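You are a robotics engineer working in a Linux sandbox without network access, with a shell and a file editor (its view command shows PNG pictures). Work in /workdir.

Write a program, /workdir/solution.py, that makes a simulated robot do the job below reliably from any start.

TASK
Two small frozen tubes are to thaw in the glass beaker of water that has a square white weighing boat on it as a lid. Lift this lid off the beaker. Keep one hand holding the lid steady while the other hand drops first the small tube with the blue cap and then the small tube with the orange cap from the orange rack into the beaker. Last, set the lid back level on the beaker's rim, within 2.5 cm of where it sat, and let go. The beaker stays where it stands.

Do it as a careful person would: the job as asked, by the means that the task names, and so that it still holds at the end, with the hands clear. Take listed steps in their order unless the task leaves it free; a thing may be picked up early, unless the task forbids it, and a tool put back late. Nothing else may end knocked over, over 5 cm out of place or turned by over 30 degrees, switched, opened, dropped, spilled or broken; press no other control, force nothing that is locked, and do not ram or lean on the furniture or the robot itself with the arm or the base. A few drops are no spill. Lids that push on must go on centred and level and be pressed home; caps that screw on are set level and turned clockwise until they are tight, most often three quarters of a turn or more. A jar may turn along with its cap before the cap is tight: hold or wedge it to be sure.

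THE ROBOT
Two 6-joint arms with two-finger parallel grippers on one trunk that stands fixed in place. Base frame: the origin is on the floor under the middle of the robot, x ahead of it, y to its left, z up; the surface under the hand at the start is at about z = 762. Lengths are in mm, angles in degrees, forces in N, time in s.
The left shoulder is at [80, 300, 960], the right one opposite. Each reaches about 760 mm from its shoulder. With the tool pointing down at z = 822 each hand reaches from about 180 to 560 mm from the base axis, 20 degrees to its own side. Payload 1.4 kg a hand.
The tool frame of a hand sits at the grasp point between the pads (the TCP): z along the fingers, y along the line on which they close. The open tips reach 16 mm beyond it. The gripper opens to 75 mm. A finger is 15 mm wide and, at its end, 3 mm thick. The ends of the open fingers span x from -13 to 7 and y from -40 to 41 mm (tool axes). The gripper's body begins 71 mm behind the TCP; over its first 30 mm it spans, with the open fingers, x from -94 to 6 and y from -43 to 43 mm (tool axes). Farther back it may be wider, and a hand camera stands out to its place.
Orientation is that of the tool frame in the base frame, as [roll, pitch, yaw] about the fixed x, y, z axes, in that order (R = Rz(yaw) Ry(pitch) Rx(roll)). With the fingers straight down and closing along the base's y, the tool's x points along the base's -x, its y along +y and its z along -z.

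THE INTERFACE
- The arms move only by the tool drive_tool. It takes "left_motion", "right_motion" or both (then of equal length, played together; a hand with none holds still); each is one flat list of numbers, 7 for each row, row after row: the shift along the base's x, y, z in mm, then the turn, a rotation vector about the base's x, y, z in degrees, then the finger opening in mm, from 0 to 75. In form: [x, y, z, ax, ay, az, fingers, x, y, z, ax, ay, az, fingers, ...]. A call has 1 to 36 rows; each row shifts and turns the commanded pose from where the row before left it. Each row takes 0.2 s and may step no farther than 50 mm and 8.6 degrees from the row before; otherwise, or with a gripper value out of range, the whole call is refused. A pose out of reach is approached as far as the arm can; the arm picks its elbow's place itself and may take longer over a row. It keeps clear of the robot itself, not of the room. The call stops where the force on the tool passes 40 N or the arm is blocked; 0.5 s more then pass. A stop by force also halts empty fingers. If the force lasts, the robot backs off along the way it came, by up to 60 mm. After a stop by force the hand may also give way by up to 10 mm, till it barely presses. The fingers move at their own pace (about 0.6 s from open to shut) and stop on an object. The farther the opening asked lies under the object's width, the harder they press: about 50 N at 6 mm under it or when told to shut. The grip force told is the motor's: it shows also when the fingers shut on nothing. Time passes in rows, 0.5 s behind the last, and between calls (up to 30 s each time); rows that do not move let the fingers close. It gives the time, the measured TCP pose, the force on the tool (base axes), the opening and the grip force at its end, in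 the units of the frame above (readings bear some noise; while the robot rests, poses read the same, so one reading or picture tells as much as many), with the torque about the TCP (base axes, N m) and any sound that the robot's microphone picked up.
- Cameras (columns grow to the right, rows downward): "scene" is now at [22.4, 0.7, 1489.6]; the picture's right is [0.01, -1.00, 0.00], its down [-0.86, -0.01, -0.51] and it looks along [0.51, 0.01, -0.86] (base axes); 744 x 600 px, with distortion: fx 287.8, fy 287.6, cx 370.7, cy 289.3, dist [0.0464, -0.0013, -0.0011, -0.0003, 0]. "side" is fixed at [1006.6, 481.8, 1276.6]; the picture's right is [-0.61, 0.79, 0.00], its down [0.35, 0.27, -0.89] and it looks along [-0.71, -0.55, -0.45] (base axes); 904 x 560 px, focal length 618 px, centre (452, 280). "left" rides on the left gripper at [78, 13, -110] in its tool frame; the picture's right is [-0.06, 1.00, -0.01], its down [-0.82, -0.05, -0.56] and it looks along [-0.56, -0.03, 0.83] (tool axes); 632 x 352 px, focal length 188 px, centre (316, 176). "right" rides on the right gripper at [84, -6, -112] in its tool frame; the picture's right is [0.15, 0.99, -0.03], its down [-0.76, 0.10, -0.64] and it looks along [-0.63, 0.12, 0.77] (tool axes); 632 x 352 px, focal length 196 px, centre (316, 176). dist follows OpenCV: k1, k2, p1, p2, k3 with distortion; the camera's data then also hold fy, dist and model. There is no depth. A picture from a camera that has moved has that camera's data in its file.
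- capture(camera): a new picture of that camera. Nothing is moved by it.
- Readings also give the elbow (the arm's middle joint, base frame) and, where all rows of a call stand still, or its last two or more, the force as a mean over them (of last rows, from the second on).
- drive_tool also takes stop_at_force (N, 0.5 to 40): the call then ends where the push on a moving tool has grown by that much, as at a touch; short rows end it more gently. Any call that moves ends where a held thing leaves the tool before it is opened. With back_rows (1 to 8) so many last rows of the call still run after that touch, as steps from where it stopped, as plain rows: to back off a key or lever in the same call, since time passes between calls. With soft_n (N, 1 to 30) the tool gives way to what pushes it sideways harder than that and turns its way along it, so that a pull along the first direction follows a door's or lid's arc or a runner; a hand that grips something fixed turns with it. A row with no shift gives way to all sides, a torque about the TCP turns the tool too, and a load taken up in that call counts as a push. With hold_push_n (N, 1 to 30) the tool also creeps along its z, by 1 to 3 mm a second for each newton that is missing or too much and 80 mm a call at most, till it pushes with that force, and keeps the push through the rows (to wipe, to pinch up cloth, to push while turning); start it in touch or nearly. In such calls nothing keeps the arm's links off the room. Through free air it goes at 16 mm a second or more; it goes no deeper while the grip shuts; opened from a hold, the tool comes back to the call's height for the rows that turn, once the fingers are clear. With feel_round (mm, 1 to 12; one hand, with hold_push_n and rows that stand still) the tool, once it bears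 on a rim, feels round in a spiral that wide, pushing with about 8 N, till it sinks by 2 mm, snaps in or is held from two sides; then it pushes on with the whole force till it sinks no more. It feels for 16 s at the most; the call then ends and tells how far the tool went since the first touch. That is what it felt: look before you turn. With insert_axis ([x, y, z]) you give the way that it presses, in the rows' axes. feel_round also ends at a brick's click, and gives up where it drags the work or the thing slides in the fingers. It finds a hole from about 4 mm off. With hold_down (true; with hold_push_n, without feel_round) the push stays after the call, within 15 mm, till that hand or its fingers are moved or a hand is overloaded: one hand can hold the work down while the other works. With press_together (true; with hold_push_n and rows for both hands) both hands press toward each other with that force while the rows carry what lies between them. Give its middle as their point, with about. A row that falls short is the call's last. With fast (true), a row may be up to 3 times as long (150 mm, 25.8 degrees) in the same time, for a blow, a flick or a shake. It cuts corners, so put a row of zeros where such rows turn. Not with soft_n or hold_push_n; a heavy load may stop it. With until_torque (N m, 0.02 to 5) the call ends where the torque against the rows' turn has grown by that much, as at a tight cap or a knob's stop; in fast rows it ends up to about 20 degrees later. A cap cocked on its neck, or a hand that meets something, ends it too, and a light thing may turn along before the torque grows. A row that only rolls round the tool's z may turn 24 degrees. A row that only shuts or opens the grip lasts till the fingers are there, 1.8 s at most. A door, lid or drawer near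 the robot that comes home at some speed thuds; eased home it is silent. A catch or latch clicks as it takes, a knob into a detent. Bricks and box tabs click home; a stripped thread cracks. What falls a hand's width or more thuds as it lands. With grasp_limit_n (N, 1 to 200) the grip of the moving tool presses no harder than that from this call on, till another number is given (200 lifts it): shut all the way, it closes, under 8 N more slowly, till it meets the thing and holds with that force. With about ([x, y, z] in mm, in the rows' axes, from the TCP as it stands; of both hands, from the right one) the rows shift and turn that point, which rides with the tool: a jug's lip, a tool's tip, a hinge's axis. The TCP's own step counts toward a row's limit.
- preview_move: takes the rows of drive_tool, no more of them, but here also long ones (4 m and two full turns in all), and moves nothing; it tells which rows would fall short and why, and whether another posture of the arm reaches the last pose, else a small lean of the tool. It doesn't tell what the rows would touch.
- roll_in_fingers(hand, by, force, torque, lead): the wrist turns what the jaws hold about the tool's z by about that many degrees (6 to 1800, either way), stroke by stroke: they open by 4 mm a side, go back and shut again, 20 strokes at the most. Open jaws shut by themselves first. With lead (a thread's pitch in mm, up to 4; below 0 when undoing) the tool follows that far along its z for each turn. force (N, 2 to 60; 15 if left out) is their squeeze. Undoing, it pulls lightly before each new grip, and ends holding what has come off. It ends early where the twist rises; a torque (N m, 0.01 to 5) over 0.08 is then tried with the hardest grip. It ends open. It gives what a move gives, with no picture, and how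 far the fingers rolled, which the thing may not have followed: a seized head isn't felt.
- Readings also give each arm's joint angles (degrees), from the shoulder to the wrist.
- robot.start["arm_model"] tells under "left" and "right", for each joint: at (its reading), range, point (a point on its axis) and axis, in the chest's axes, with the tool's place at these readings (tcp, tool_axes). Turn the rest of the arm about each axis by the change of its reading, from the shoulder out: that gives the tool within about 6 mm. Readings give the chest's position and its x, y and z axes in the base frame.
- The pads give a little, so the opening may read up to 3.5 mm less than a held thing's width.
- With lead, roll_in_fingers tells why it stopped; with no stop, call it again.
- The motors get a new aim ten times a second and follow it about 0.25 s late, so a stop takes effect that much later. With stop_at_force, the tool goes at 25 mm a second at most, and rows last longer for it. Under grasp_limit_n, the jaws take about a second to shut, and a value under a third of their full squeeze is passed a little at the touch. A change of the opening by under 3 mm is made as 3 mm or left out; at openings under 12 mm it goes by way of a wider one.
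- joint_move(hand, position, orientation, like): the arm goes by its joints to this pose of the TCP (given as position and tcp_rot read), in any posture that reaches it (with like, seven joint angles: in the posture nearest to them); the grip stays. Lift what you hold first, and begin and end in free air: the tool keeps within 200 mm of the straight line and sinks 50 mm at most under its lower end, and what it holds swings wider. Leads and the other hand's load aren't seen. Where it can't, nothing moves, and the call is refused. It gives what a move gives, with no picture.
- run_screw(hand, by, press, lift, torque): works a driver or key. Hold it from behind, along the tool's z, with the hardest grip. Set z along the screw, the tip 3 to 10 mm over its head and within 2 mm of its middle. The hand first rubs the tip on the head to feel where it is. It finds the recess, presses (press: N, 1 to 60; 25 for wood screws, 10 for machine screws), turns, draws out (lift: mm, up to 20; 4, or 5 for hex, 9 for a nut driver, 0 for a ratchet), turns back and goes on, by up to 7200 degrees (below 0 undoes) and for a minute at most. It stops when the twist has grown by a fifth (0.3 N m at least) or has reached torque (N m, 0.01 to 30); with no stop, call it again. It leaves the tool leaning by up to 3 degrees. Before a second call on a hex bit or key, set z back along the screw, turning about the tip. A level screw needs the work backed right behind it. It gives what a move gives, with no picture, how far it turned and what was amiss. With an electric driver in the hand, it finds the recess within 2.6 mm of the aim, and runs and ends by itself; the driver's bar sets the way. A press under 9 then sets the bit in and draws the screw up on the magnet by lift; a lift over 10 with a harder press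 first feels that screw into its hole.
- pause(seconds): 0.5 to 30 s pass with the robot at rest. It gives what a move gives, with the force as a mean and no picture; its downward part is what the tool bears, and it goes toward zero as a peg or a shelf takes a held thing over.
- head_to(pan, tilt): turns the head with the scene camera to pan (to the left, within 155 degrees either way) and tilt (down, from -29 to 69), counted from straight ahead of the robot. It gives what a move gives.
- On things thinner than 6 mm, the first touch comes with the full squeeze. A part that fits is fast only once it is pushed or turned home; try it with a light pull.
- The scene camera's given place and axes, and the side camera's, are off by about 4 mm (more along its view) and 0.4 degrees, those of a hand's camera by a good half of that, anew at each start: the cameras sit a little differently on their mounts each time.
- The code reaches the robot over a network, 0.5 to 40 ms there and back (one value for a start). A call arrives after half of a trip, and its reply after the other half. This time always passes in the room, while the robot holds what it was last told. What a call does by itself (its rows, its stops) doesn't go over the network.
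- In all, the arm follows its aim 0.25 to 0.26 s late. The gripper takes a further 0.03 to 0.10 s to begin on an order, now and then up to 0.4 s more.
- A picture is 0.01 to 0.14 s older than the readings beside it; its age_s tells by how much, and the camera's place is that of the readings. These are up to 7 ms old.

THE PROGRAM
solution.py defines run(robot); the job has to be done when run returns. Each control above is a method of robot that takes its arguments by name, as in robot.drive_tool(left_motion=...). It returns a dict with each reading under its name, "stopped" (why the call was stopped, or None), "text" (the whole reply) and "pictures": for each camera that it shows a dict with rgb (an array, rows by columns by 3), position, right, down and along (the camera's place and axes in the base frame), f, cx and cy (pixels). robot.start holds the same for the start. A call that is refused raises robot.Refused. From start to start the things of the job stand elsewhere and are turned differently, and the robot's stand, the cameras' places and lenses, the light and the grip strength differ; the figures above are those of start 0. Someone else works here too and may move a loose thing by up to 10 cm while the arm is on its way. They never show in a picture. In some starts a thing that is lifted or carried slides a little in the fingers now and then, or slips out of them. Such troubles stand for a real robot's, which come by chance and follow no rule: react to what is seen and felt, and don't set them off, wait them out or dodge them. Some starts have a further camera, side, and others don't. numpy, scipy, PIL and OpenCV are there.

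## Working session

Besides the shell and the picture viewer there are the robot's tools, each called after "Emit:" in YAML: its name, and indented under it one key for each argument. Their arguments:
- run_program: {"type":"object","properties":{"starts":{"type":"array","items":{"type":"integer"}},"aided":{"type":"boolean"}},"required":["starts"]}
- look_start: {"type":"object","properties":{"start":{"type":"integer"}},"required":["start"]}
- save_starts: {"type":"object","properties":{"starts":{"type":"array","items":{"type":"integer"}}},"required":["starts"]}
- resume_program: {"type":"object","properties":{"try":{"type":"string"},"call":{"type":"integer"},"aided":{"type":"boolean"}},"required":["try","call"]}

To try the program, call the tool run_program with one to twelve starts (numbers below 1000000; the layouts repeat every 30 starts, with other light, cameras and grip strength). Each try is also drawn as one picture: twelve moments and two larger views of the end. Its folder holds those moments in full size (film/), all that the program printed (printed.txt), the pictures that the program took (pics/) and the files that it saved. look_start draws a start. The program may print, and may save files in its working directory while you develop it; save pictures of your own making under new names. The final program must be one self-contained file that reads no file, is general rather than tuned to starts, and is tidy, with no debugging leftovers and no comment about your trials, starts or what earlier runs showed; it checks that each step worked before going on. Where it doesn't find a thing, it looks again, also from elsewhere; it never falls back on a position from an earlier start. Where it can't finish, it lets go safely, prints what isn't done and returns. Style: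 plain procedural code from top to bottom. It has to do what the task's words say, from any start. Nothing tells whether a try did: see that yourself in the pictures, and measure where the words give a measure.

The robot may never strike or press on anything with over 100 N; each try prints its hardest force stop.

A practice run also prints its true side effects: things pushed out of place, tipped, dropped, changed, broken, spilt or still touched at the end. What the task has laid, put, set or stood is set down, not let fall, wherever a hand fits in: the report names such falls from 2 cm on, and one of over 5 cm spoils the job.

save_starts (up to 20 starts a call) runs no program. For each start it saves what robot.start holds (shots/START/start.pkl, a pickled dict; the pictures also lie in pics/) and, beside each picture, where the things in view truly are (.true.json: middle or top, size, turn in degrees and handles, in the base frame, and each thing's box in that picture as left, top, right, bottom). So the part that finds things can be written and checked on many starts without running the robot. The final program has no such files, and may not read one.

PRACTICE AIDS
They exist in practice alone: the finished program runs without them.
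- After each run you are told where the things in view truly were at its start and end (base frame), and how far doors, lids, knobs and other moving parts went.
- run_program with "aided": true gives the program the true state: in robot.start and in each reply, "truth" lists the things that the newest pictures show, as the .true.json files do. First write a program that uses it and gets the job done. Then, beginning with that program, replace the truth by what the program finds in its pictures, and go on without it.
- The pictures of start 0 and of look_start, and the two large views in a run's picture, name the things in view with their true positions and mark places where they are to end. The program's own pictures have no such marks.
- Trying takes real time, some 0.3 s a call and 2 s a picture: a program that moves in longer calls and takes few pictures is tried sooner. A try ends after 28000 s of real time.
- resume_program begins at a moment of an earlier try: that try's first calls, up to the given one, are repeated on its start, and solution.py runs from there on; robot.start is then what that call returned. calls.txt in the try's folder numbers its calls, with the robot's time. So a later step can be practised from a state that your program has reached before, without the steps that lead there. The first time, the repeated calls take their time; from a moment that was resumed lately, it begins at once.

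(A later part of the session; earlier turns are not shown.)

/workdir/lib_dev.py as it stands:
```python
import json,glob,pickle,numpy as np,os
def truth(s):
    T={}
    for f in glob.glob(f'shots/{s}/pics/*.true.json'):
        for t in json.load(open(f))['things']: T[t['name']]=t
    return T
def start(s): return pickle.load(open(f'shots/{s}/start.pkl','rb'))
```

View /workdir/v/a.png

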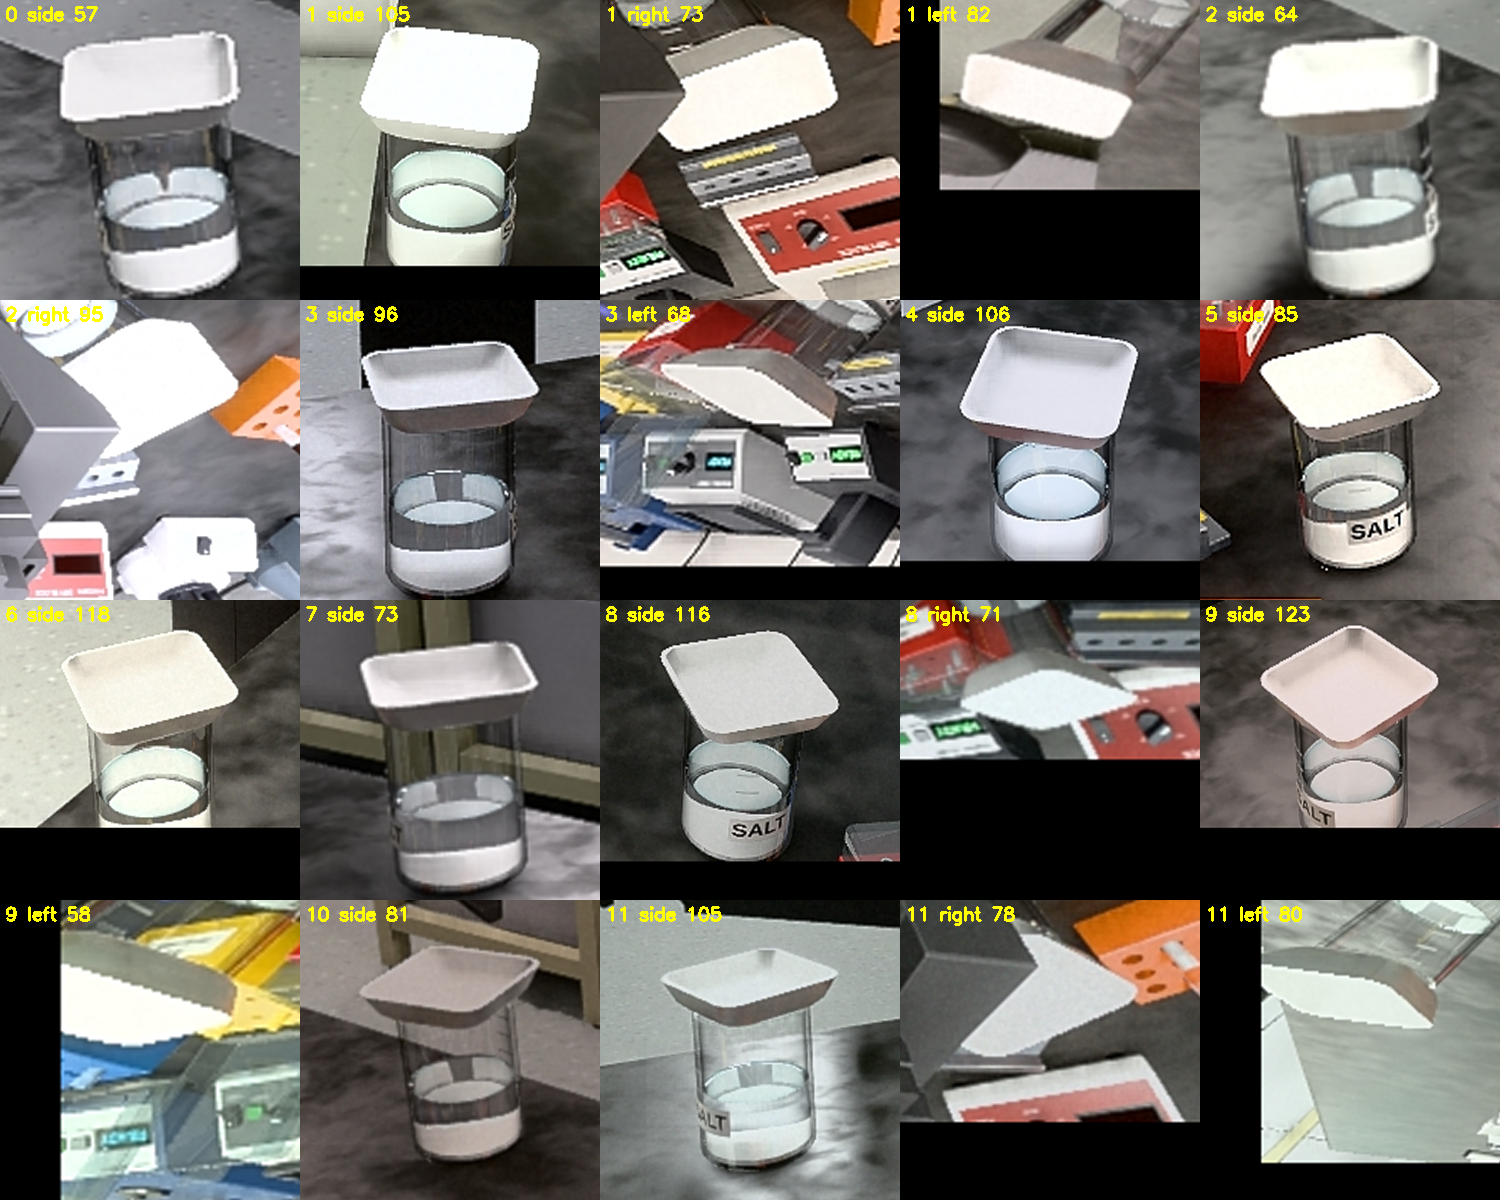

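View /workdir/shots/5/pics/000_side.png

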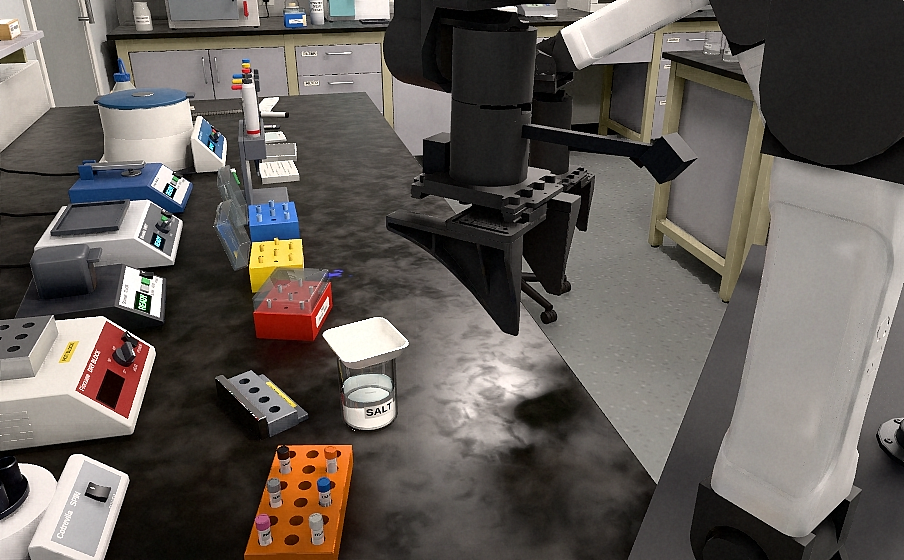

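```bash
cd /workdir; cat > kin.py <<'E'
import numpy as np
from scipy.spatial.transform import Rotation as Rot
JOINTS=(0,1,3,4,5,6)
def rotv(v):
    return Rot.from_rotvec(v).as_matrix()
def fk(model,chest,q):
    R=np.eye(3); t=np.array(chest,float); pts=[];axs=[]
    for j in JOINTS:
        p=np.array(model['point'][j]); a=np.array(model['axis'][j]); a=a/np.linalg.norm(a)
        pts.append(R@p+t); axs.append(R@a)
        Q=rotv(a*np.radians(q[j]-model['at'][j]))
        t=t+R@(p-Q@p); R=R@Q
    return R@np.array(model['tcp'])+t, R@np.array(model['tool_axes']).T, np.array(pts),np.array(axs)
def ik(model,chest,p,R,q0):
    q=np.array(q0,float); rng=np.array(model['range'])
    for i in range(80):
        pp,RR,pts,axs=fk(model,chest,q)
        e=np.r_[p-pp,200*Rot.from_matrix(R@RR.T).as_rotvec()]
        if np.linalg.norm(e)<0.05: break
        J=np.vstack([np.cross(axs,pp-pts).T,200*axs.T])
        d=np.linalg.solve(J.T@J+25*np.eye(6),J.T@e)
        d*=min(1,0.3/np.abs(d).max())
        q[list(JOINTS)]+=np.degrees(d); q=np.clip(q,rng[:,0],rng[:,1])
    return q,np.linalg.norm(e)
DOWN=np.diag([-1.,1,-1])
def tool(head,pitch,lean=0):
    return Rot.from_euler('z',head,degrees=True).as_matrix()@Rot.from_euler('x',lean,degrees=True).as_matrix()@Rot.from_euler('y',-pitch,degrees=True).as_matrix()@DOWN
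E
python3 -c "
from lib_dev import *
from kin import *
np.set_printoptions(precision=0,suppress=True)
for s in range(20):
    d=start(s);T=truth(s); ch=d['chest position']
    m=d['arm_model']['left']
    p,R,_,_=fk(m,ch,d['left_joint angles'])
    out=[]
    for hand,n,dz in (('left','frozen buffer tube',22),('left','master mix tube',22),('left','salt beaker',50),('right','weighing boat',15)):
        m=d['arm_model'][hand]
        p=np.array(T[n]['centre'])+[0,0,dz]
        v=p[:2]-m['point'][0][:2]; h=np.degrees(np.arctan2(v[1],v[0]))
        for pit in range(0,100,5):
            q,e=ik(m,ch,p,tool(h,pit),m['at'])
            if e<1 and q[3]>25: break
        out.append((round(np.hypot(*v)),round(h),pit))
    print(s,out,q)
"
python3 -c "
from lib_dev import *
import cv2
ims=[]
for s in range(20):
    d=start(s); c=d['pictures']['side']
    for h in ('left','right'):
        v=np.array(d[h+'_position'])+[20,0,70]-c['position']; z=v@c['along']; u=c['cx']+c['f']*(v@c['right'])/z; w=c['cy']+c['f']*(v@c['down'])/z
        sc=c['f']/z
        if z>0 and 100<u<800 and 70<w<480 and sc>1.0:
            k=1.6/sc
            im=cv2.warpAffine(c['rgb'],np.array([[k,0,200-k*u],[0,k,170-k*w]]),(400,340),flags=cv2.INTER_CUBIC)
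            im=(255*(im/255.)**0.6).astype(np.uint8)
            cv2.putText(im,f'{s} {h}',(5,20),0,.6,(255,255,0),2); ims.append(im)
print(len(ims)); ims=ims[:8]
while len(ims)%4: ims.append(ims[0]*0)
cv2.imwrite('v/a.png',np.vstack([np.hstack(ims[i:i+4]) for i in range(0,len(ims),4)])[...,::-1])
"
```

```text
0 [(587, -9, 25), (599, -13, 30), (694, -49, 55), (465, 10, 0)] [10. 66.  0. 26. 88. 90. -0.]
1 [(504, -18, 10), (540, -21, 15), (634, -39, 40), (530, 22, 15)] [22. 67.  0. 26. 73. 90. -0.]
2 [(565, -12, 20), (566, -17, 20), (617, -46, 35), (456, 20, 0)] [20. 60.  0. 39. 81. 90. -0.]
3 [(662, -24, 45), (688, -28, 55), (689, -39, 55), (564, 17, 25)] [17. 61.  0. 35. 58. 90. -0.]
4 [(530, -23, 15), (536, -28, 15), (652, -45, 45), (483, 17, 5)] [17. 64.  0. 29. 82. 90. -0.]
5 [(400, -8, 0), (431, -13, 0), (507, -26, 10), (592, 40, 30)] [40. 65.  0. 33. 52. 90.  0.]
6 [(430, -10, 0), (473, -13, 0), (679, -40, 50), (544, 17, 20)] [17. 62.  0. 35. 63. 90. -0.]
7 [(620, -21, 35), (652, -24, 40), (627, -49, 40), (429, 17, 0)] [17. 50.  0. 59. 71. 90.  0.]
8 [(501, 0, 5), (532, -4, 15), (685, -26, 55), (682, 26, 55)] [26. 65.  0. 45. 15. 90. -0.]
9 [(468, -15, 0), (495, -20, 5), (668, -44, 50), (495, 15, 10)] [15. 58.  0. 41. 70. 90.  0.]
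10 [(485, -11, 5), (505, -16, 10), (655, -50, 45), (436, 13, 0)] [13. 52.  0. 52. 76. 90.  0.]
11 [(549, -25, 20), (593, -26, 30), (649, -43, 45), (497, 18, 10)] [18. 60.  0. 36. 74. 90.  0.]
12 [(509, -22, 10), (553, -25, 20), (607, -40, 35), (510, 24, 15)] [24. 56.  0. 46. 63. 90.  0.]
13 [(511, -19, 10), (536, -24, 15), (610, -45, 35), (460, 21, 0)] [21. 63.  0. 31. 86. 90.  0.]
14 [(486, -13, 5), (523, -16, 15), (705, -38, 60), (579, 17, 30)] [17. 59.  0. 42. 49. 90. -0.]
15 [(374, -5, 0), (420, -8, 0), (573, -38, 25), (519, 29, 15)] [29. 59.  0. 41. 65. 90.  0.]
16 [(628, -23, 35), (596, -27, 30), (525, -38, 15), (500, 34, 10)] [34. 61.  0. 36. 73. 90. -0.]
17 [(471, -23, 0), (487, -29, 5), (622, -48, 40), (438, 18, 0)] [18. 53.  0. 52. 75. 90.  0.]
18 [(550, -15, 20), (595, -17, 30), (750, -39, 75), (592, 12, 30)] [12. 66.  0. 29. 56. 90.  0.]
19 [(491, -14, 5), (530, -17, 15), (723, -37, 65), (596, 16, 30)] [16. 68.  0. 28. 54. 90.  0.]
15
```

View /workdir/v/a.png

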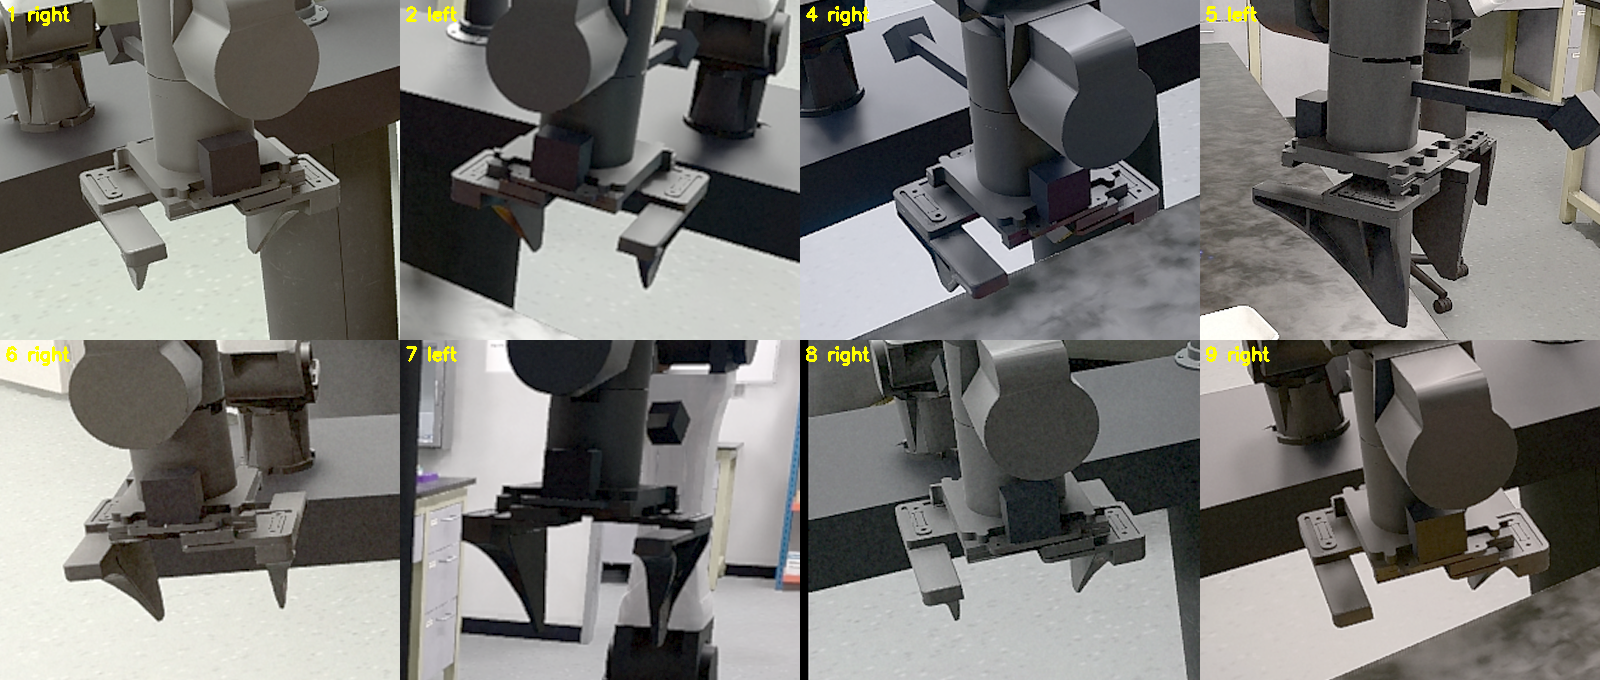

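```bash
cd /workdir; cat > exp_head.py <<'E'
import pickle,os,sys
class Log:
    def __init__(s,r): s.r=r; s.start=r.start; s.Refused=r.Refused; s.L=[('start',{},r.start)]
    def __getattr__(s,n):
        def f(**k):
            o=getattr(s.r,n)(**k); s.L.append((n,k,o)); return o
        return f
    def save(s): pickle.dump(s.L,open('log.pkl','wb'))
def pose(rep,h):
    return np.array(rep[h+'_position'],float),Rot.from_euler('xyz',rep[h+'_tcp_rot'],degrees=True).as_matrix()
CMD={}
def go(robot,h,p,R,w,step=30,hold=1,**k):
    p0,R0=CMD[h]; rv=Rot.from_matrix(R@R0.T).as_rotvec(degrees=True); d=np.array(p)-p0
    n=int(max(1,np.ceil(np.linalg.norm(d)/step),np.ceil(np.linalg.norm(rv)/6)))
    rows=(list(d/n)+list(rv/n)+[w])*n+[0,0,0,0,0,0,w]*hold
    o=robot.drive_tool(**{h+'_motion':[float(x) for x in rows]},**k); CMD[h]=(np.array(p,float),R)
    pm,Rm=pose(o,h)
    print(h,'t',o['t'],'err',np.round(pm-p,1),np.round(Rot.from_matrix(Rm@R.T).as_rotvec(degrees=True),1),'F',o[h+'_wrist_force'],'w',o[h+'_width'],o[h+'_gripper_force'],o['stopped'],o[h+'_joint angles'],list(o['pictures']))
    return o
E
cat > exp1.py <<'E'
def run(robot):
    robot=Log(robot)
    print(os.getcwd(),os.path.exists('/workdir/kin.py'))
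    T={t['name']:t for t in robot.start['truth']}
    for h in ('left','right'): CMD[h]=pose(robot.start,h)
    for h in ('left','right'):
        o=go(robot,h,CMD[h][0]+[-40,0,120],tool(0,25),75)
    print(o['text']); print([k for k in o])
    o=robot.head_to(pan=0,tilt=52); print(o['text'],list(o['pictures']))
    o=robot.capture(camera='scene'); print(o['text'],[k for k in o])
    h='left'
    c=np.array(T['frozen buffer tube']['centre'])+[0,0,24]
    hd=np.degrees(np.arctan2(c[1]-300,c[0]-60)); u=np.array([np.cos(np.radians(hd)),np.sin(np.radians(hd)),0])
    for back,up,pit,w in ((80,150,25,75),(60,90,25,75),(40,60,35,75),(20,35,35,75),(20,35,35,35),(20,35,35,0),(20,35,35,13),(20,35,35,13),(40,60,55,75),(140,150,25,75)):
        o=go(robot,h,c-u*back+[0,0,up],tool(hd,pit),w)
        if h not in o['pictures']: robot.capture(camera=h)
    h='right'
    c=np.array(T['weighing boat']['centre'])+[0,0,10]
    hd=np.degrees(np.arctan2(c[1]+300,c[0]-60)); u=np.array([np.cos(np.radians(hd)),np.sin(np.radians(hd)),0])
    for back,up,pit,w in ((60,120,25,75),(30,70,25,75),(0,40,25,75),(0,40,25,20),(0,40,25,0),(70,40,60,75),(70,0,60,75),(90,120,25,75)):
        o=go(robot,h,c-u*back+[0,0,up],tool(hd,pit),w)
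        if h not in o['pictures']: robot.capture(camera=h)
    robot.save()
E
cat kin.py exp_head.py exp1.py > solution.py
```

```text
(no output)
```

Emit:
run_program:
  starts: [0]
  aided: true

```text
start 0: the program ran to its end; ended at 30 s after 40 calls; force stops 0; side effects: none; picture: runs/002_start0/film.png
truly, at the start (base frame, mm): weighing boat middle [518.0, -221.0, 862.0], turned 52.0 degrees; frozen buffer tube middle [640.0, 209.0, 786.0], turned 75.0 degrees; salt beaker middle [518.0, -221.0, 807.0], turned 52.0 degrees; master mix tube middle [643.0, 161.0, 786.0], turned -96.0 degrees; cell suspension tube cap middle [627.0, 372.0, 810.0], turned -71.0 degrees; water blank tube cap middle [636.0, 257.0, 810.0], turned -111.0 degrees; cell suspension tube middle [627.0, 372.0, 786.0], turned -71.0 degrees; library tube cap middle [623.0, 419.0, 810.0], turned -65.0 degrees; water blank tube middle [636.0, 257.0, 786.0], turned -111.0 degrees; frozen buffer tube cap middle [640.0, 209.0, 810.0], turned 75.0 degrees; library tube middle [623.0, 419.0, 786.0], turned -65.0 degrees; dna tube cap middle [618.0, 467.0, 810.0], turned -109.0 degrees; dna tube middle [618.0, 467.0, 786.0], turned -109.0 degrees; sample rack middle [648.0, 410.0, 775.0], turned -84.0 degrees; master mix tube cap middle [643.0, 161.0, 810.0], turned -96.0 degrees; digest tube cap middle [675.0, 376.0, 810.0], turned -107.0 degrees
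truly, at the end (base frame, mm): weighing boat middle [518.0, -221.0, 862.0], turned 52.0 degrees; frozen buffer tube middle [640.0, 209.0, 786.0], turned 75.0 degrees; salt beaker middle [518.0, -221.0, 807.0], turned 52.0 degrees; master mix tube middle [643.0, 161.0, 786.0], turned -96.0 degrees; water blank tube cap middle [636.0, 257.0, 810.0], turned -111.0 degrees; frozen buffer tube cap middle [640.0, 209.0, 810.0], turned 75.0 degrees; master mix tube cap middle [643.0, 161.0, 810.0], turned -96.0 degrees; water blank tube middle [636.0, 257.0, 786.0], turned -111.0 degrees; primer tube cap middle [684.0, 260.0, 810.0], turned -97.0 degrees; cell suspension tube cap middle [627.0, 372.0, 810.0], turned -71.0 degrees; light balance tube cap middle [688.0, 213.0, 810.0], turned -103.0 degrees; reagent rack middle [665.0, 199.0, 775.0], turned -86.0 degrees; blue ladder tube cap middle [691.0, 165.0, 810.0], turned -109.0 degrees; primer tube middle [684.0, 260.0, 786.0], turned -97.0 degrees; cell suspension tube middle [627.0, 372.0, 786.0], turned -71.0 degrees; light balance tube middle [688.0, 213.0, 786.0], turned -103.0 degrees
]
chest position: [-0.0, -0.0, 959.9]
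chest axes: [[1.0, 0.0, 0.0], [0.0, 1.0, 0.0], [0.0, 0.0, 1.0]]
head pan, tilt: [0.1, 52.0] []
taken ['stopped', 'text', 'taken', 'truth', 'pictures']
left t 6.9 err [-1.7  2.5  2.6] [-0.2 -0.7  0.7] F [-7.7, 0.8, -3.4] w 75.0 0.1 None [8.7, 40.3, 0.0, 55.0, 58.9, 90.1, 0.4] []
left t 8.3 err [0.6 2.3 7.7] [-0.2 -0.8  0.7] F [-0.5, 0.1, 1.4] w 75.0 0.1 None [8.7, 45.9, 0.0, 57.9, 50.3, 90.1, 0.4] []
left t 9.4 err [ -1.3   2.  -11.5] [0.1 1.5 0.6] F [7.7, -0.1, -1.5] w 75.0 0.0 None [8.7, 44.7, 0.0, 73.9, 27.9, 90.0, 0.4] []
left t 10.6 err [-0.8  1.5  4.4] [-0.2 -0.1  0.5] F [-6.4, 1.7, -0.2] w 75.0 0.1 None [8.8, 49.0, 0.0, 68.9, 27.0, 90.0, 0.4] []
left t 11.9 err [0.5 1.4 5.3] [-0.3 -0.4  0.5] F [-2.7, -0.3, 1.2] w 35.0 0.0 None [8.7, 49.0, 0.0, 68.9, 26.7, 90.0, 0.4] []
left t 13.1 err [0.4 1.4 5.2] [-0.3 -0.4  0.5] F [-6.1, 1.5, 0.4] w 0.0 38.6 None [8.7, 49.1, 0.0, 68.8, 26.8, 90.0, 0.4] []
left t 14.2 err [0.6 1.4 5.2] [-0.3 -0.4  0.5] F [-6.5, 0.3, -0.8] w 13.0 0.1 None [8.7, 49.1, 0.0, 68.8, 26.8, 90.0, 0.4] []
left t 15.2 err [0.6 1.4 5.2] [-0.3 -0.4  0.5] F [-6.3, 1.5, 0.8] w 13.0 0.1 None [8.7, 49.1, 0.0, 68.8, 26.8, 90.0, 0.4] []
left t 16.7 err [-1.3  1.1 -7.2] [-0.2  0.9  0.2] F [5.0, -1.0, -1.8] w 74.8 0.1 None [8.8, 33.8, 0.0, 103.7, -11.6, 89.9, 0.3] []
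left t 18.7 err [-1.1  1.9 -3.9] [0.1 0.3 0.1] F [-0.7, 0.4, -1.2] w 74.8 0.1 None [8.8, 25.3, 0.0, 79.8, 50.2, 90.1, -0.2] []
right t 20.4 err [-5.3 -2.   0.8] [ 0.2  0.4 -0.1] F [-5.7, -0.8, -3.5] w 75.0 0.1 None [9.5, 14.8, 0.0, 85.7, 54.9, 89.7, -0.1] []
right t 21.6 err [-2.2 -1.4  7.4] [ 0.3 -0.3 -0.2] F [-0.9, -0.1, 0.7] w 75.0 0.1 None [9.6, 21.6, 0.0, 86.8, 46.2, 89.7, 0.0] []
right t 22.7 err [-4.7 -2.   3.3] [ 0.2  0.3 -0.2] F [-6.0, -1.1, -0.9] w 75.0 0.1 None [9.5, 29.5, 0.0, 82.9, 42.9, 89.7, 0.0] []
right t 24.0 err [-3.4 -1.7  2.7] [ 0.1  0.2 -0. ] F [-4.1, -0.9, -0.1] w 19.8 0.1 None [9.6, 29.7, 0.0, 82.7, 42.7, 89.9, 0.0] []
right t 25.2 err [-3.3 -2.   2.7] [ 0.1  0.2 -0.1] F [-3.6, 0.0, 0.1] w 0.0 38.9 None [9.6, 29.7, 0.0, 82.7, 42.8, 89.9, 0.0] []
right t 27.1 err [ 0.2  0.1 -1.7] [-0.   0.6 -0.2] F [2.9, -0.4, -0.1] w 74.6 0.1 None [9.8, -2.1, 0.0, 143.2, -20.5, 90.1, 0.2] []
right t 28.3 err [0.2 0.7 3.1] [ 0.1  0.1 -0.1] F [0.2, -0.6, 2.6] w 74.6 0.1 None [9.9, 4.9, 0.0, 147.5, -32.3, 90.2, 0.2] []
right t 30.2 err [-1.8 -1.4 -0.1] [ 0.1 -0.3  0.2] F [-1.9, 0.1, -1.9] w 74.6 0.0 None [9.6, 8.3, 0.0, 94.0, 52.5, 89.8, -0.4] []
```

```bash
cd /workdir; ls runs runs/002_start0 runs/002_start0/pics | head -70 | tr '\n' ' '; head -c 2600 runs/002_start0/printed.txt; head -5 runs/002_start0/calls.txt | cut -c1-300
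cat >> lib_dev.py <<'E'
import cv2
def montage(ims,n,path='v/a.png',labels=None):
    ims=[np.ascontiguousarray(i).copy() for i in ims]
    for k,i in enumerate(ims): cv2.putText(i,str(labels[k] if labels else k),(4,16),0,.5,(255,255,0),1,cv2.LINE_AA)
    while len(ims)%n: ims.append(ims[0]*0)
    cv2.imwrite(path,np.vstack([np.hstack(ims[i:i+n]) for i in range(0,len(ims),n)])[...,::-1])
def load(run): return pickle.load(open(glob.glob(f'runs/{run}*/log.pkl')[0],'rb'))
E
python3 -c "
from lib_dev import *
L=load('002')
montage([o['pictures']['left']['rgb'] for n,k,o in L[1:] if 'left' in o['pictures']][:9],3,'v/a.png')
montage([o['pictures']['right']['rgb'] for n,k,o in L[1:] if 'right' in o['pictures']][:9],3,'v/b.png')
"
```

```text
runs: 002_start0  runs/002_start0: calls.txt film film.png log.pkl pics printed.txt solution.py  runs/002_start0/pics: 000_left.json 000_left.png 000_right.json 000_right.png 000_scene.json 000_scene.png 000_side.json 000_side.png 004_scene.json 004_scene.png 006_left.json 006_left.png 008_left.json 008_left.png 010_left.json 010_left.png 013_left.json 013_left.png 015_left.json 015_left.png 017_left.json 017_left.png 019_left.json 019_left.png 021_left.json 021_left.png 024_left.json 024_left.png 026_left.json 026_left.png 028_right.json 028_right.png 030_right.json 030_right.png 033_right.json 033_right.png 035_right.json 035_right.png 037_right.json 037_right.png 039_right.json 039_right.png 042_right.json 042_right.png 044_right.json 044_right.png /workdir/runs/002_start0 True
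left t 1.8 err [ 1.3 -1.1 -0.1] [-0.1  0.3  0.1] F [4.0, -0.4, 2.2] w 75.0 0.0 None [-0.5, -7.3, 0.0, 106.3, 56.2, 89.8, -0.4] []
right t 3.5 err [ 3.3 -0.1  1. ] [-0.1 -0.6 -0. ] F [3.8, 0.8, 1.5] w 75.0 0.1 None [-0.6, -8.5, 0.0, 107.6, 55.3, 89.8, -0.6] []
t: 3.5
left_position: [358.7, 302.0, 1006.1]
left_tcp_rot: [-179.9, 24.7, -179.9]
left_wrist_force: [3.2, 0.3, 1.8]
left_torque: [0.0, 0.01, 0.01]
left_width: 75.0
left_gripper_force: 0.0
left_joint angles: [-0.5, -7.3, 0.0, 106.3, 56.2, 89.7, -0.4]
left_elbow: [47.1, 300.1, 1221.8]
right_position: [356.6, -303.3, 1005.6]
right_tcp_rot: [-179.9, 25.6, 180.0]
right_wrist_force: [3.8, 0.8, 1.5]
right_torque: [-0.03, -0.06, 0.0]
right_width: 75.0
right_gripper_force: 0.1
right_joint angles: [-0.6, -8.5, 0.0, 107.6, 55.3, 89.8, -0.6]
right_elbow: [41.1, -300.1, 1221.0]
right joints allow a turn about the tool's z of: [120.0, -120.0]
chest position: [-0.0, -0.0, 959.9]
chest axes: [[1.0, 0.0, 0.0], [0.0, 1.0, 0.0], [0.0, 0.0, 1.0]]
head pan, tilt: [0.6, 59.0]
['stopped', 'text', 't', 'left_position', 'left_tcp_rot', 'left_wrist_force', 'left_torque', 'left_width', 'left_gripper_force', 'left_joint angles', 'left_elbow', 'right_position', 'right_tcp_rot', 'right_wrist_force', 'right_torque', 'right_width', 'right_gripper_force', 'right_joint angles', 'right_elbow', "right joints allow a turn about the tool's z of", 'chest position', 'chest axes', 'head pan, tilt', 'truth', 'pictures']
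t: 4.6
left_position: [358.7, 302.1, 1006.1]
left_tcp_rot: [-179.9, 24.7, -179.9]
left_wrist_force: [3.7, -0.3, 1.0]
left_torque: [0.0, 0.01, -0.01]
left_width: 75.0
left_gripper_force: 0.0
left_joint angles: [-0.5, -7.3, 0.0, 106.3, 56.2, 89.7, -0.4]
left_elbow: [47.1, 300.1, 1221.8]
right_position: [356.6, -303.4, 1005.6]
right_tcp_rot: [-179.9, 25.6, 180.0]
right_wrist_force: [2.2, 0.3, 1.2]
right_torque: [-0.01, -0.06, 0.0]
right_width: 75.0
right_gripper_force: 0.1
right_joint angles: [-0.7, -8.5, 0.0, 107.6, 55.3, 89.8, -0.6]
right_elbow: [41.1, -300.1, 1221.0]
chest position: [-0.0, -0.0, 959.9]
chest axes: [[1.0, 0.0, 0.0], [0.0, 1.0, 0.0], [0.0, 0.0, 1.0]]
head pan, tilt: [0.1, 52.0] []
taken ['stopped', 'text', 'taken', 'truth', 'pictures']
left t 6.9 err [-1.7  2.5  2.6] [-0.2 -0.7  0.7] F [-7.7, 0.8, -3.4] w 75.0 0.1 None [8.7, 40.3, 0.0, 55.0, 58.9, 90.1, 0.4] []
left t 8.3 err [0.6 2.3 7.7] [-0.2 -0.8  0.7] F [-0.5, 0.1, 1.4] w 75.0 0.1 None [8.7, 45.9, 0.0, 57.9, 50.3, 90.1, 0.4] []
left t 9.4 err [ -1.3   2.  -11.5] [0.1 1.5 0.6] F [7.7, -0.1, -1.5] w 75.0 0.0 None [8.7, 44.7, 0.1 1.8 s drive_tool
2 3.5 s drive_tool
3 4.6 s head_to
4 4.6 s capture
5 6.9 s drive_tool
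```

View /workdir/v/a.png

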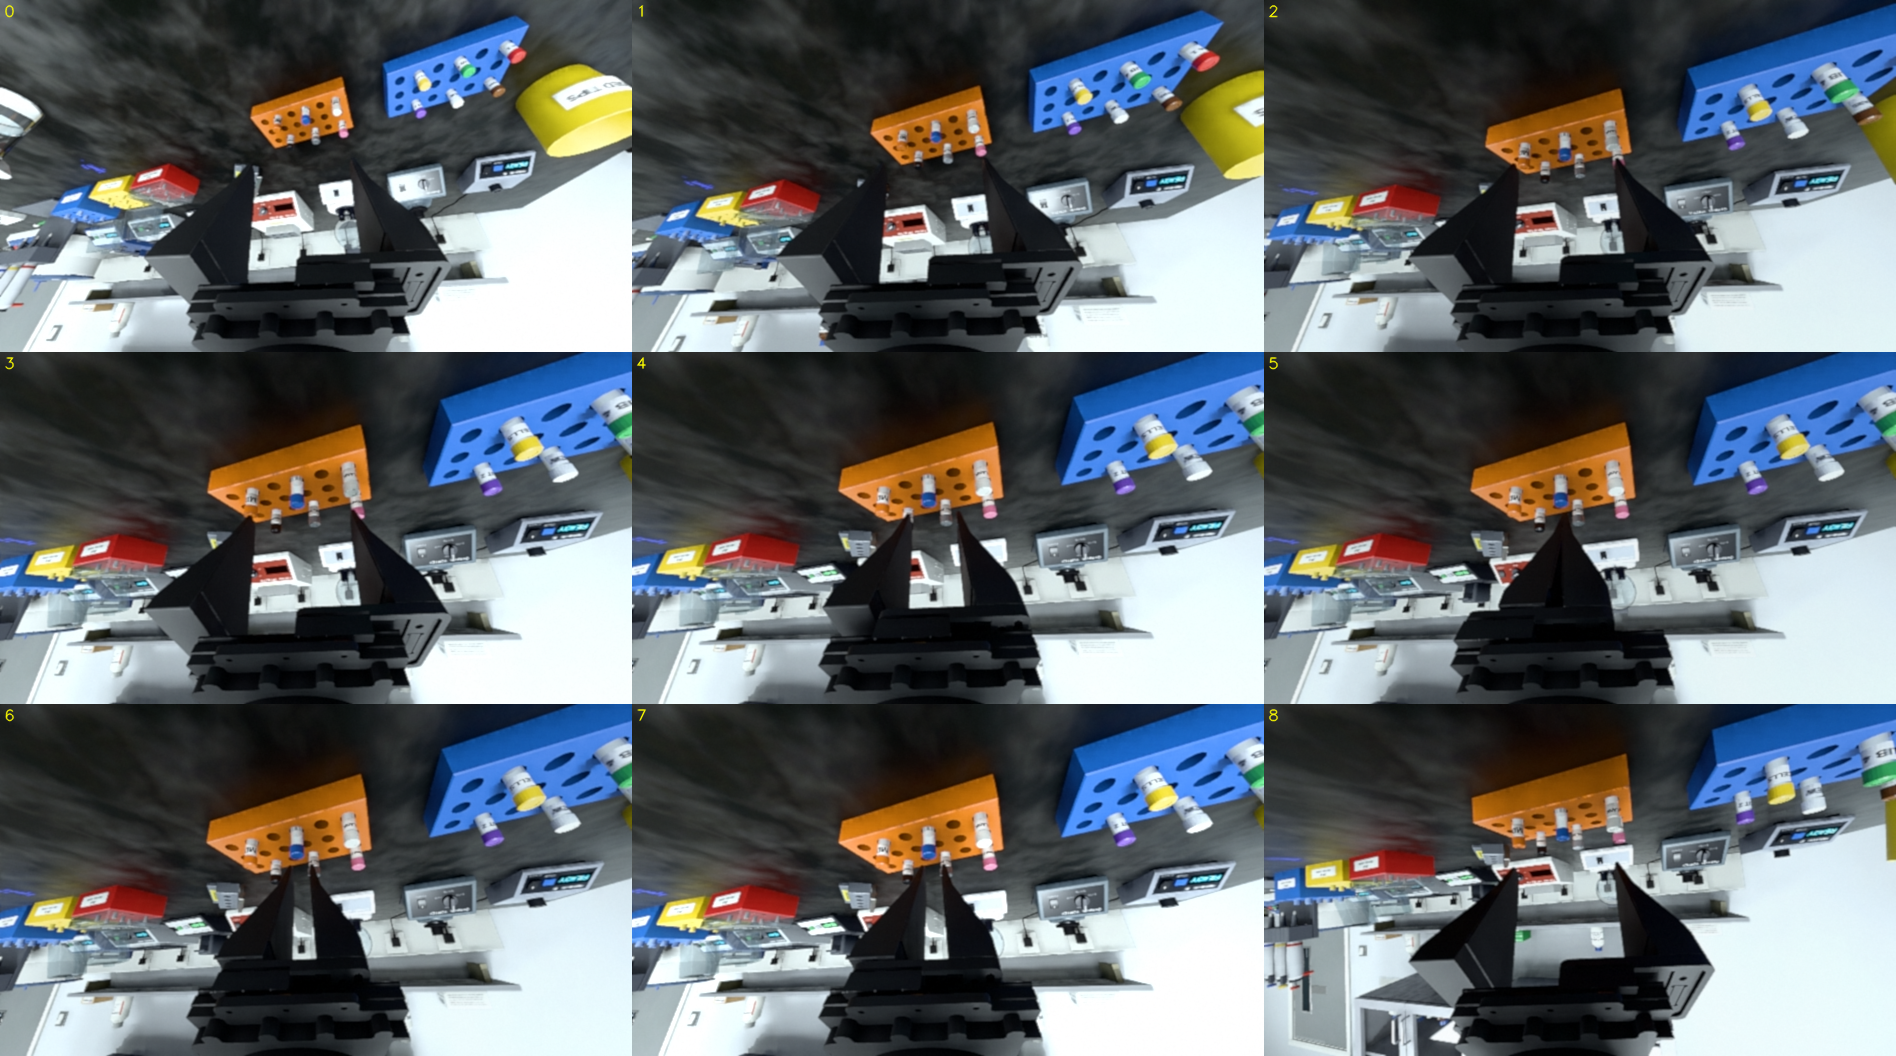

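View /workdir/v/b.png

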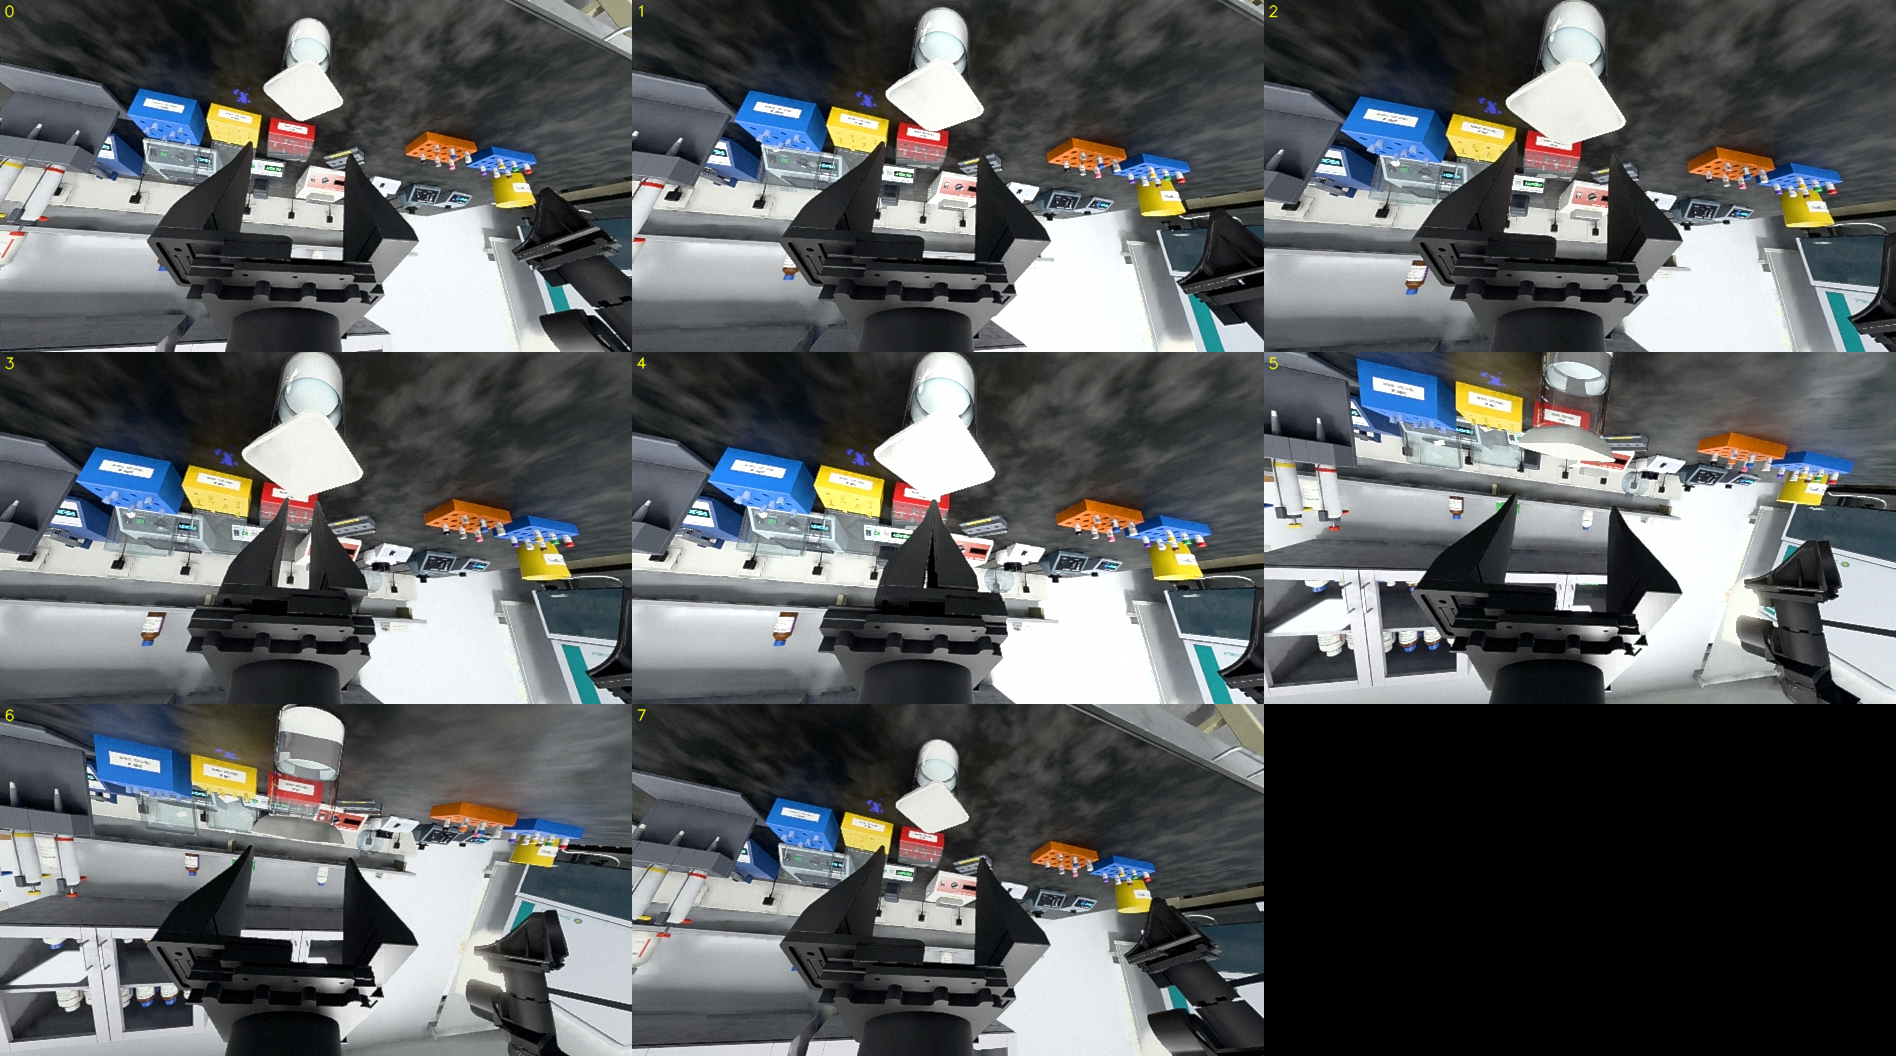

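```bash
cd /workdir; cat > an1.py <<'E'
from lib_dev import *
from kin import *
import sys
np.set_printoptions(precision=2,suppress=True,linewidth=200)
def pose(rep,h):
    return np.array(rep[h+'_position'],float),Rot.from_euler('xyz',rep[h+'_tcp_rot'],degrees=True).as_matrix()
L=load(sys.argv[1]); S=L[0][2]; ch=S['chest position']; J=list(JOINTS)
C={h:pose(S,h) for h in ('left','right')}; Q={h:np.array(S[h+'_joint angles']) for h in C}
for n,k,o in L[1:]:
    if n!='drive_tool': continue
    for h in C:
        if h+'_motion' not in k: continue
        p,R=C[h]
        for r in np.reshape(k[h+'_motion'],(-1,7)): p=p+r[:3]; R=rotv(np.radians(r[3:6]))@R
        C[h]=p,R; m=S['arm_model'][h]; qm=np.array(o[h+'_joint angles'])
        qc,e=ik(m,ch,p,R,qm); pf,Rf,_,_=fk(m,ch,qm)
        print(h,'moved',(qm-Q[h])[J],'meas-cmd',(qm-qc)[J],'fkerr',pf-pose(o,h)[0]); Q[h]=qm
E
python3 an1.py 002
cat > an2.py <<'E'
from lib_dev import *
from kin import *
from scipy.optimize import least_squares
import sys
np.set_printoptions(precision=1,suppress=True,linewidth=200)
L=load(sys.argv[1])
for n,k,o in L[1:]:
    if n=='drive_tool': last=o
    if n=='capture' and k['camera']!='scene':
        print(k,[(t['name'],t.get('box')) for t in o['truth'] if 'cap' in t['name'] or 'boat' in t['name']][:3]); print(o['truth'][0]); break
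E
python3 an2.py 002
```

```text
left moved [ -0.2 -33.9  13.1  -3.9  -0.6  -0.1] meas-cmd [ 0.19  0.46 -0.43  0.17  0.1   0.22] fkerr [-0.02  0.23  0.04]
right moved [ -0.3 -35.3  14.1  -5.3  -0.6  -0.3] meas-cmd [ 0.1   0.18 -0.27 -0.51  0.09  0.03] fkerr [-0.06  0.34  0.17]
left moved [  9.2  47.6 -51.3   2.7   0.3   0.8] meas-cmd [-0.21 -1.61  2.27 -1.45  0.11  0.4 ] fkerr [ 0.11 -0.34  0.32]
left moved [ 0.   5.6  2.9 -8.6  0.   0. ] meas-cmd [-0.21 -1.14  0.38 -0.14  0.11  0.4 ] fkerr [-0.15 -0.37  0.42]
left moved [  0.   -1.2  16.  -22.4  -0.1   0. ] meas-cmd [-0.21  1.58 -0.64  0.56  0.01  0.4 ] fkerr [-0.06 -0.01 -0.16]
left moved [ 0.1  4.3 -5.  -0.9  0.   0. ] meas-cmd [-0.11 -0.66  0.16  0.41  0.01  0.4 ] fkerr [-0.09 -0.5   0.25]
left moved [-0.1  0.   0.  -0.3  0.   0. ] meas-cmd [-0.21 -0.66  0.16  0.11  0.01  0.4 ] fkerr [-0.1   0.4  -0.12]
left moved [ 0.   0.1 -0.1  0.1  0.   0. ] meas-cmd [-0.21 -0.56  0.06  0.21  0.01  0.4 ] fkerr [-0.08  0.41 -0.54]
left moved [0. 0. 0. 0. 0. 0.] meas-cmd [-0.21 -0.56  0.06  0.21  0.01  0.4 ] fkerr [-0.28  0.41 -0.54]
left moved [0. 0. 0. 0. 0. 0.] meas-cmd [-0.21 -0.56  0.06  0.21  0.01  0.4 ] fkerr [-0.28  0.41 -0.54]
left moved [  0.1 -15.3  34.9 -38.4  -0.1  -0.1] meas-cmd [-0.11  0.75 -0.01  0.16 -0.09  0.3 ] fkerr [-0.25 -0.26 -0.1 ]
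left moved [  0.   -8.5 -23.9  61.8   0.2  -0.5] meas-cmd [-0.11 -0.08  0.94 -0.56  0.11 -0.2 ] fkerr [-0.34 -0.31 -0.07]
right moved [ 10.1  23.3 -21.9  -0.4  -0.1   0.5] meas-cmd [-0.29 -0.84  0.82  0.43 -0.3  -0.1 ] fkerr [ 0.1  -0.08 -0.12]
right moved [ 0.1  6.8  1.1 -8.7  0.   0.1] meas-cmd [-0.18 -1.14  0.09  0.65 -0.3   0.  ] fkerr [-0.47  0.43 -0.39]
right moved [-0.1  7.9 -3.9 -3.3  0.   0. ] meas-cmd [-0.29 -0.96  0.68  0.59 -0.3  -0.  ] fkerr [ 0.07 -0.21 -0.22]
right moved [ 0.1  0.2 -0.2 -0.2  0.2  0. ] meas-cmd [-0.18 -0.76  0.48  0.38 -0.1   0.  ] fkerr [ 0.34 -0.02  0.14]
right moved [0.  0.  0.  0.1 0.  0. ] meas-cmd [-0.18 -0.76  0.49  0.48 -0.1   0.  ] fkerr [-0.17  0.21  0.03]
right moved [  0.2 -31.8  60.5 -63.3   0.2   0.2] meas-cmd [ 0.02  0.41 -0.53  0.72  0.1   0.2 ] fkerr [ 0.34 -0.02  0.23]
right moved [  0.1   7.    4.3 -11.8   0.1   0. ] meas-cmd [ 0.12 -0.65 -0.42  1.17  0.2   0.2 ] fkerr [ 0.01 -0.27 -0.07]
right moved [ -0.3   3.4 -53.5  84.8  -0.4  -0.6] meas-cmd [-0.18 -0.61  0.89 -0.47 -0.2  -0.4 ] fkerr [ 0.02  0.17 -0.51]
{'camera': 'left'} [('weighing boat', None), ('frozen buffer tube cap', None), ('water blank tube cap', None)]
{'name': 'weighing boat', 'centre': [518.0, -221.0, 862.0], 'size': [80.0, 80.0, 20.0], 'yaw': 52.0, 'tilt': 0, 'foot_top_z': [852.0, 872.0]}
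```

```bash
cd /workdir; python3 -c "
from lib_dev import *
L=load('002')
l=[o['pictures']['left']['rgb'] for n,k,o in L[1:] if 'left' in o['pictures']]
r=[o['pictures']['right']['rgb'] for n,k,o in L[1:] if 'right' in o['pictures']]
z=lambda im,x,y: cv2.resize(im[y:y+120,x:x+190][::-1,::-1],None,fx=4,fy=4,interpolation=cv2.INTER_CUBIC)
montage([z(l[3],195,65),z(l[0],205,55),z(r[2],205,35),z(r[6],205,30)],2)
"
```

```text
(no output)
```

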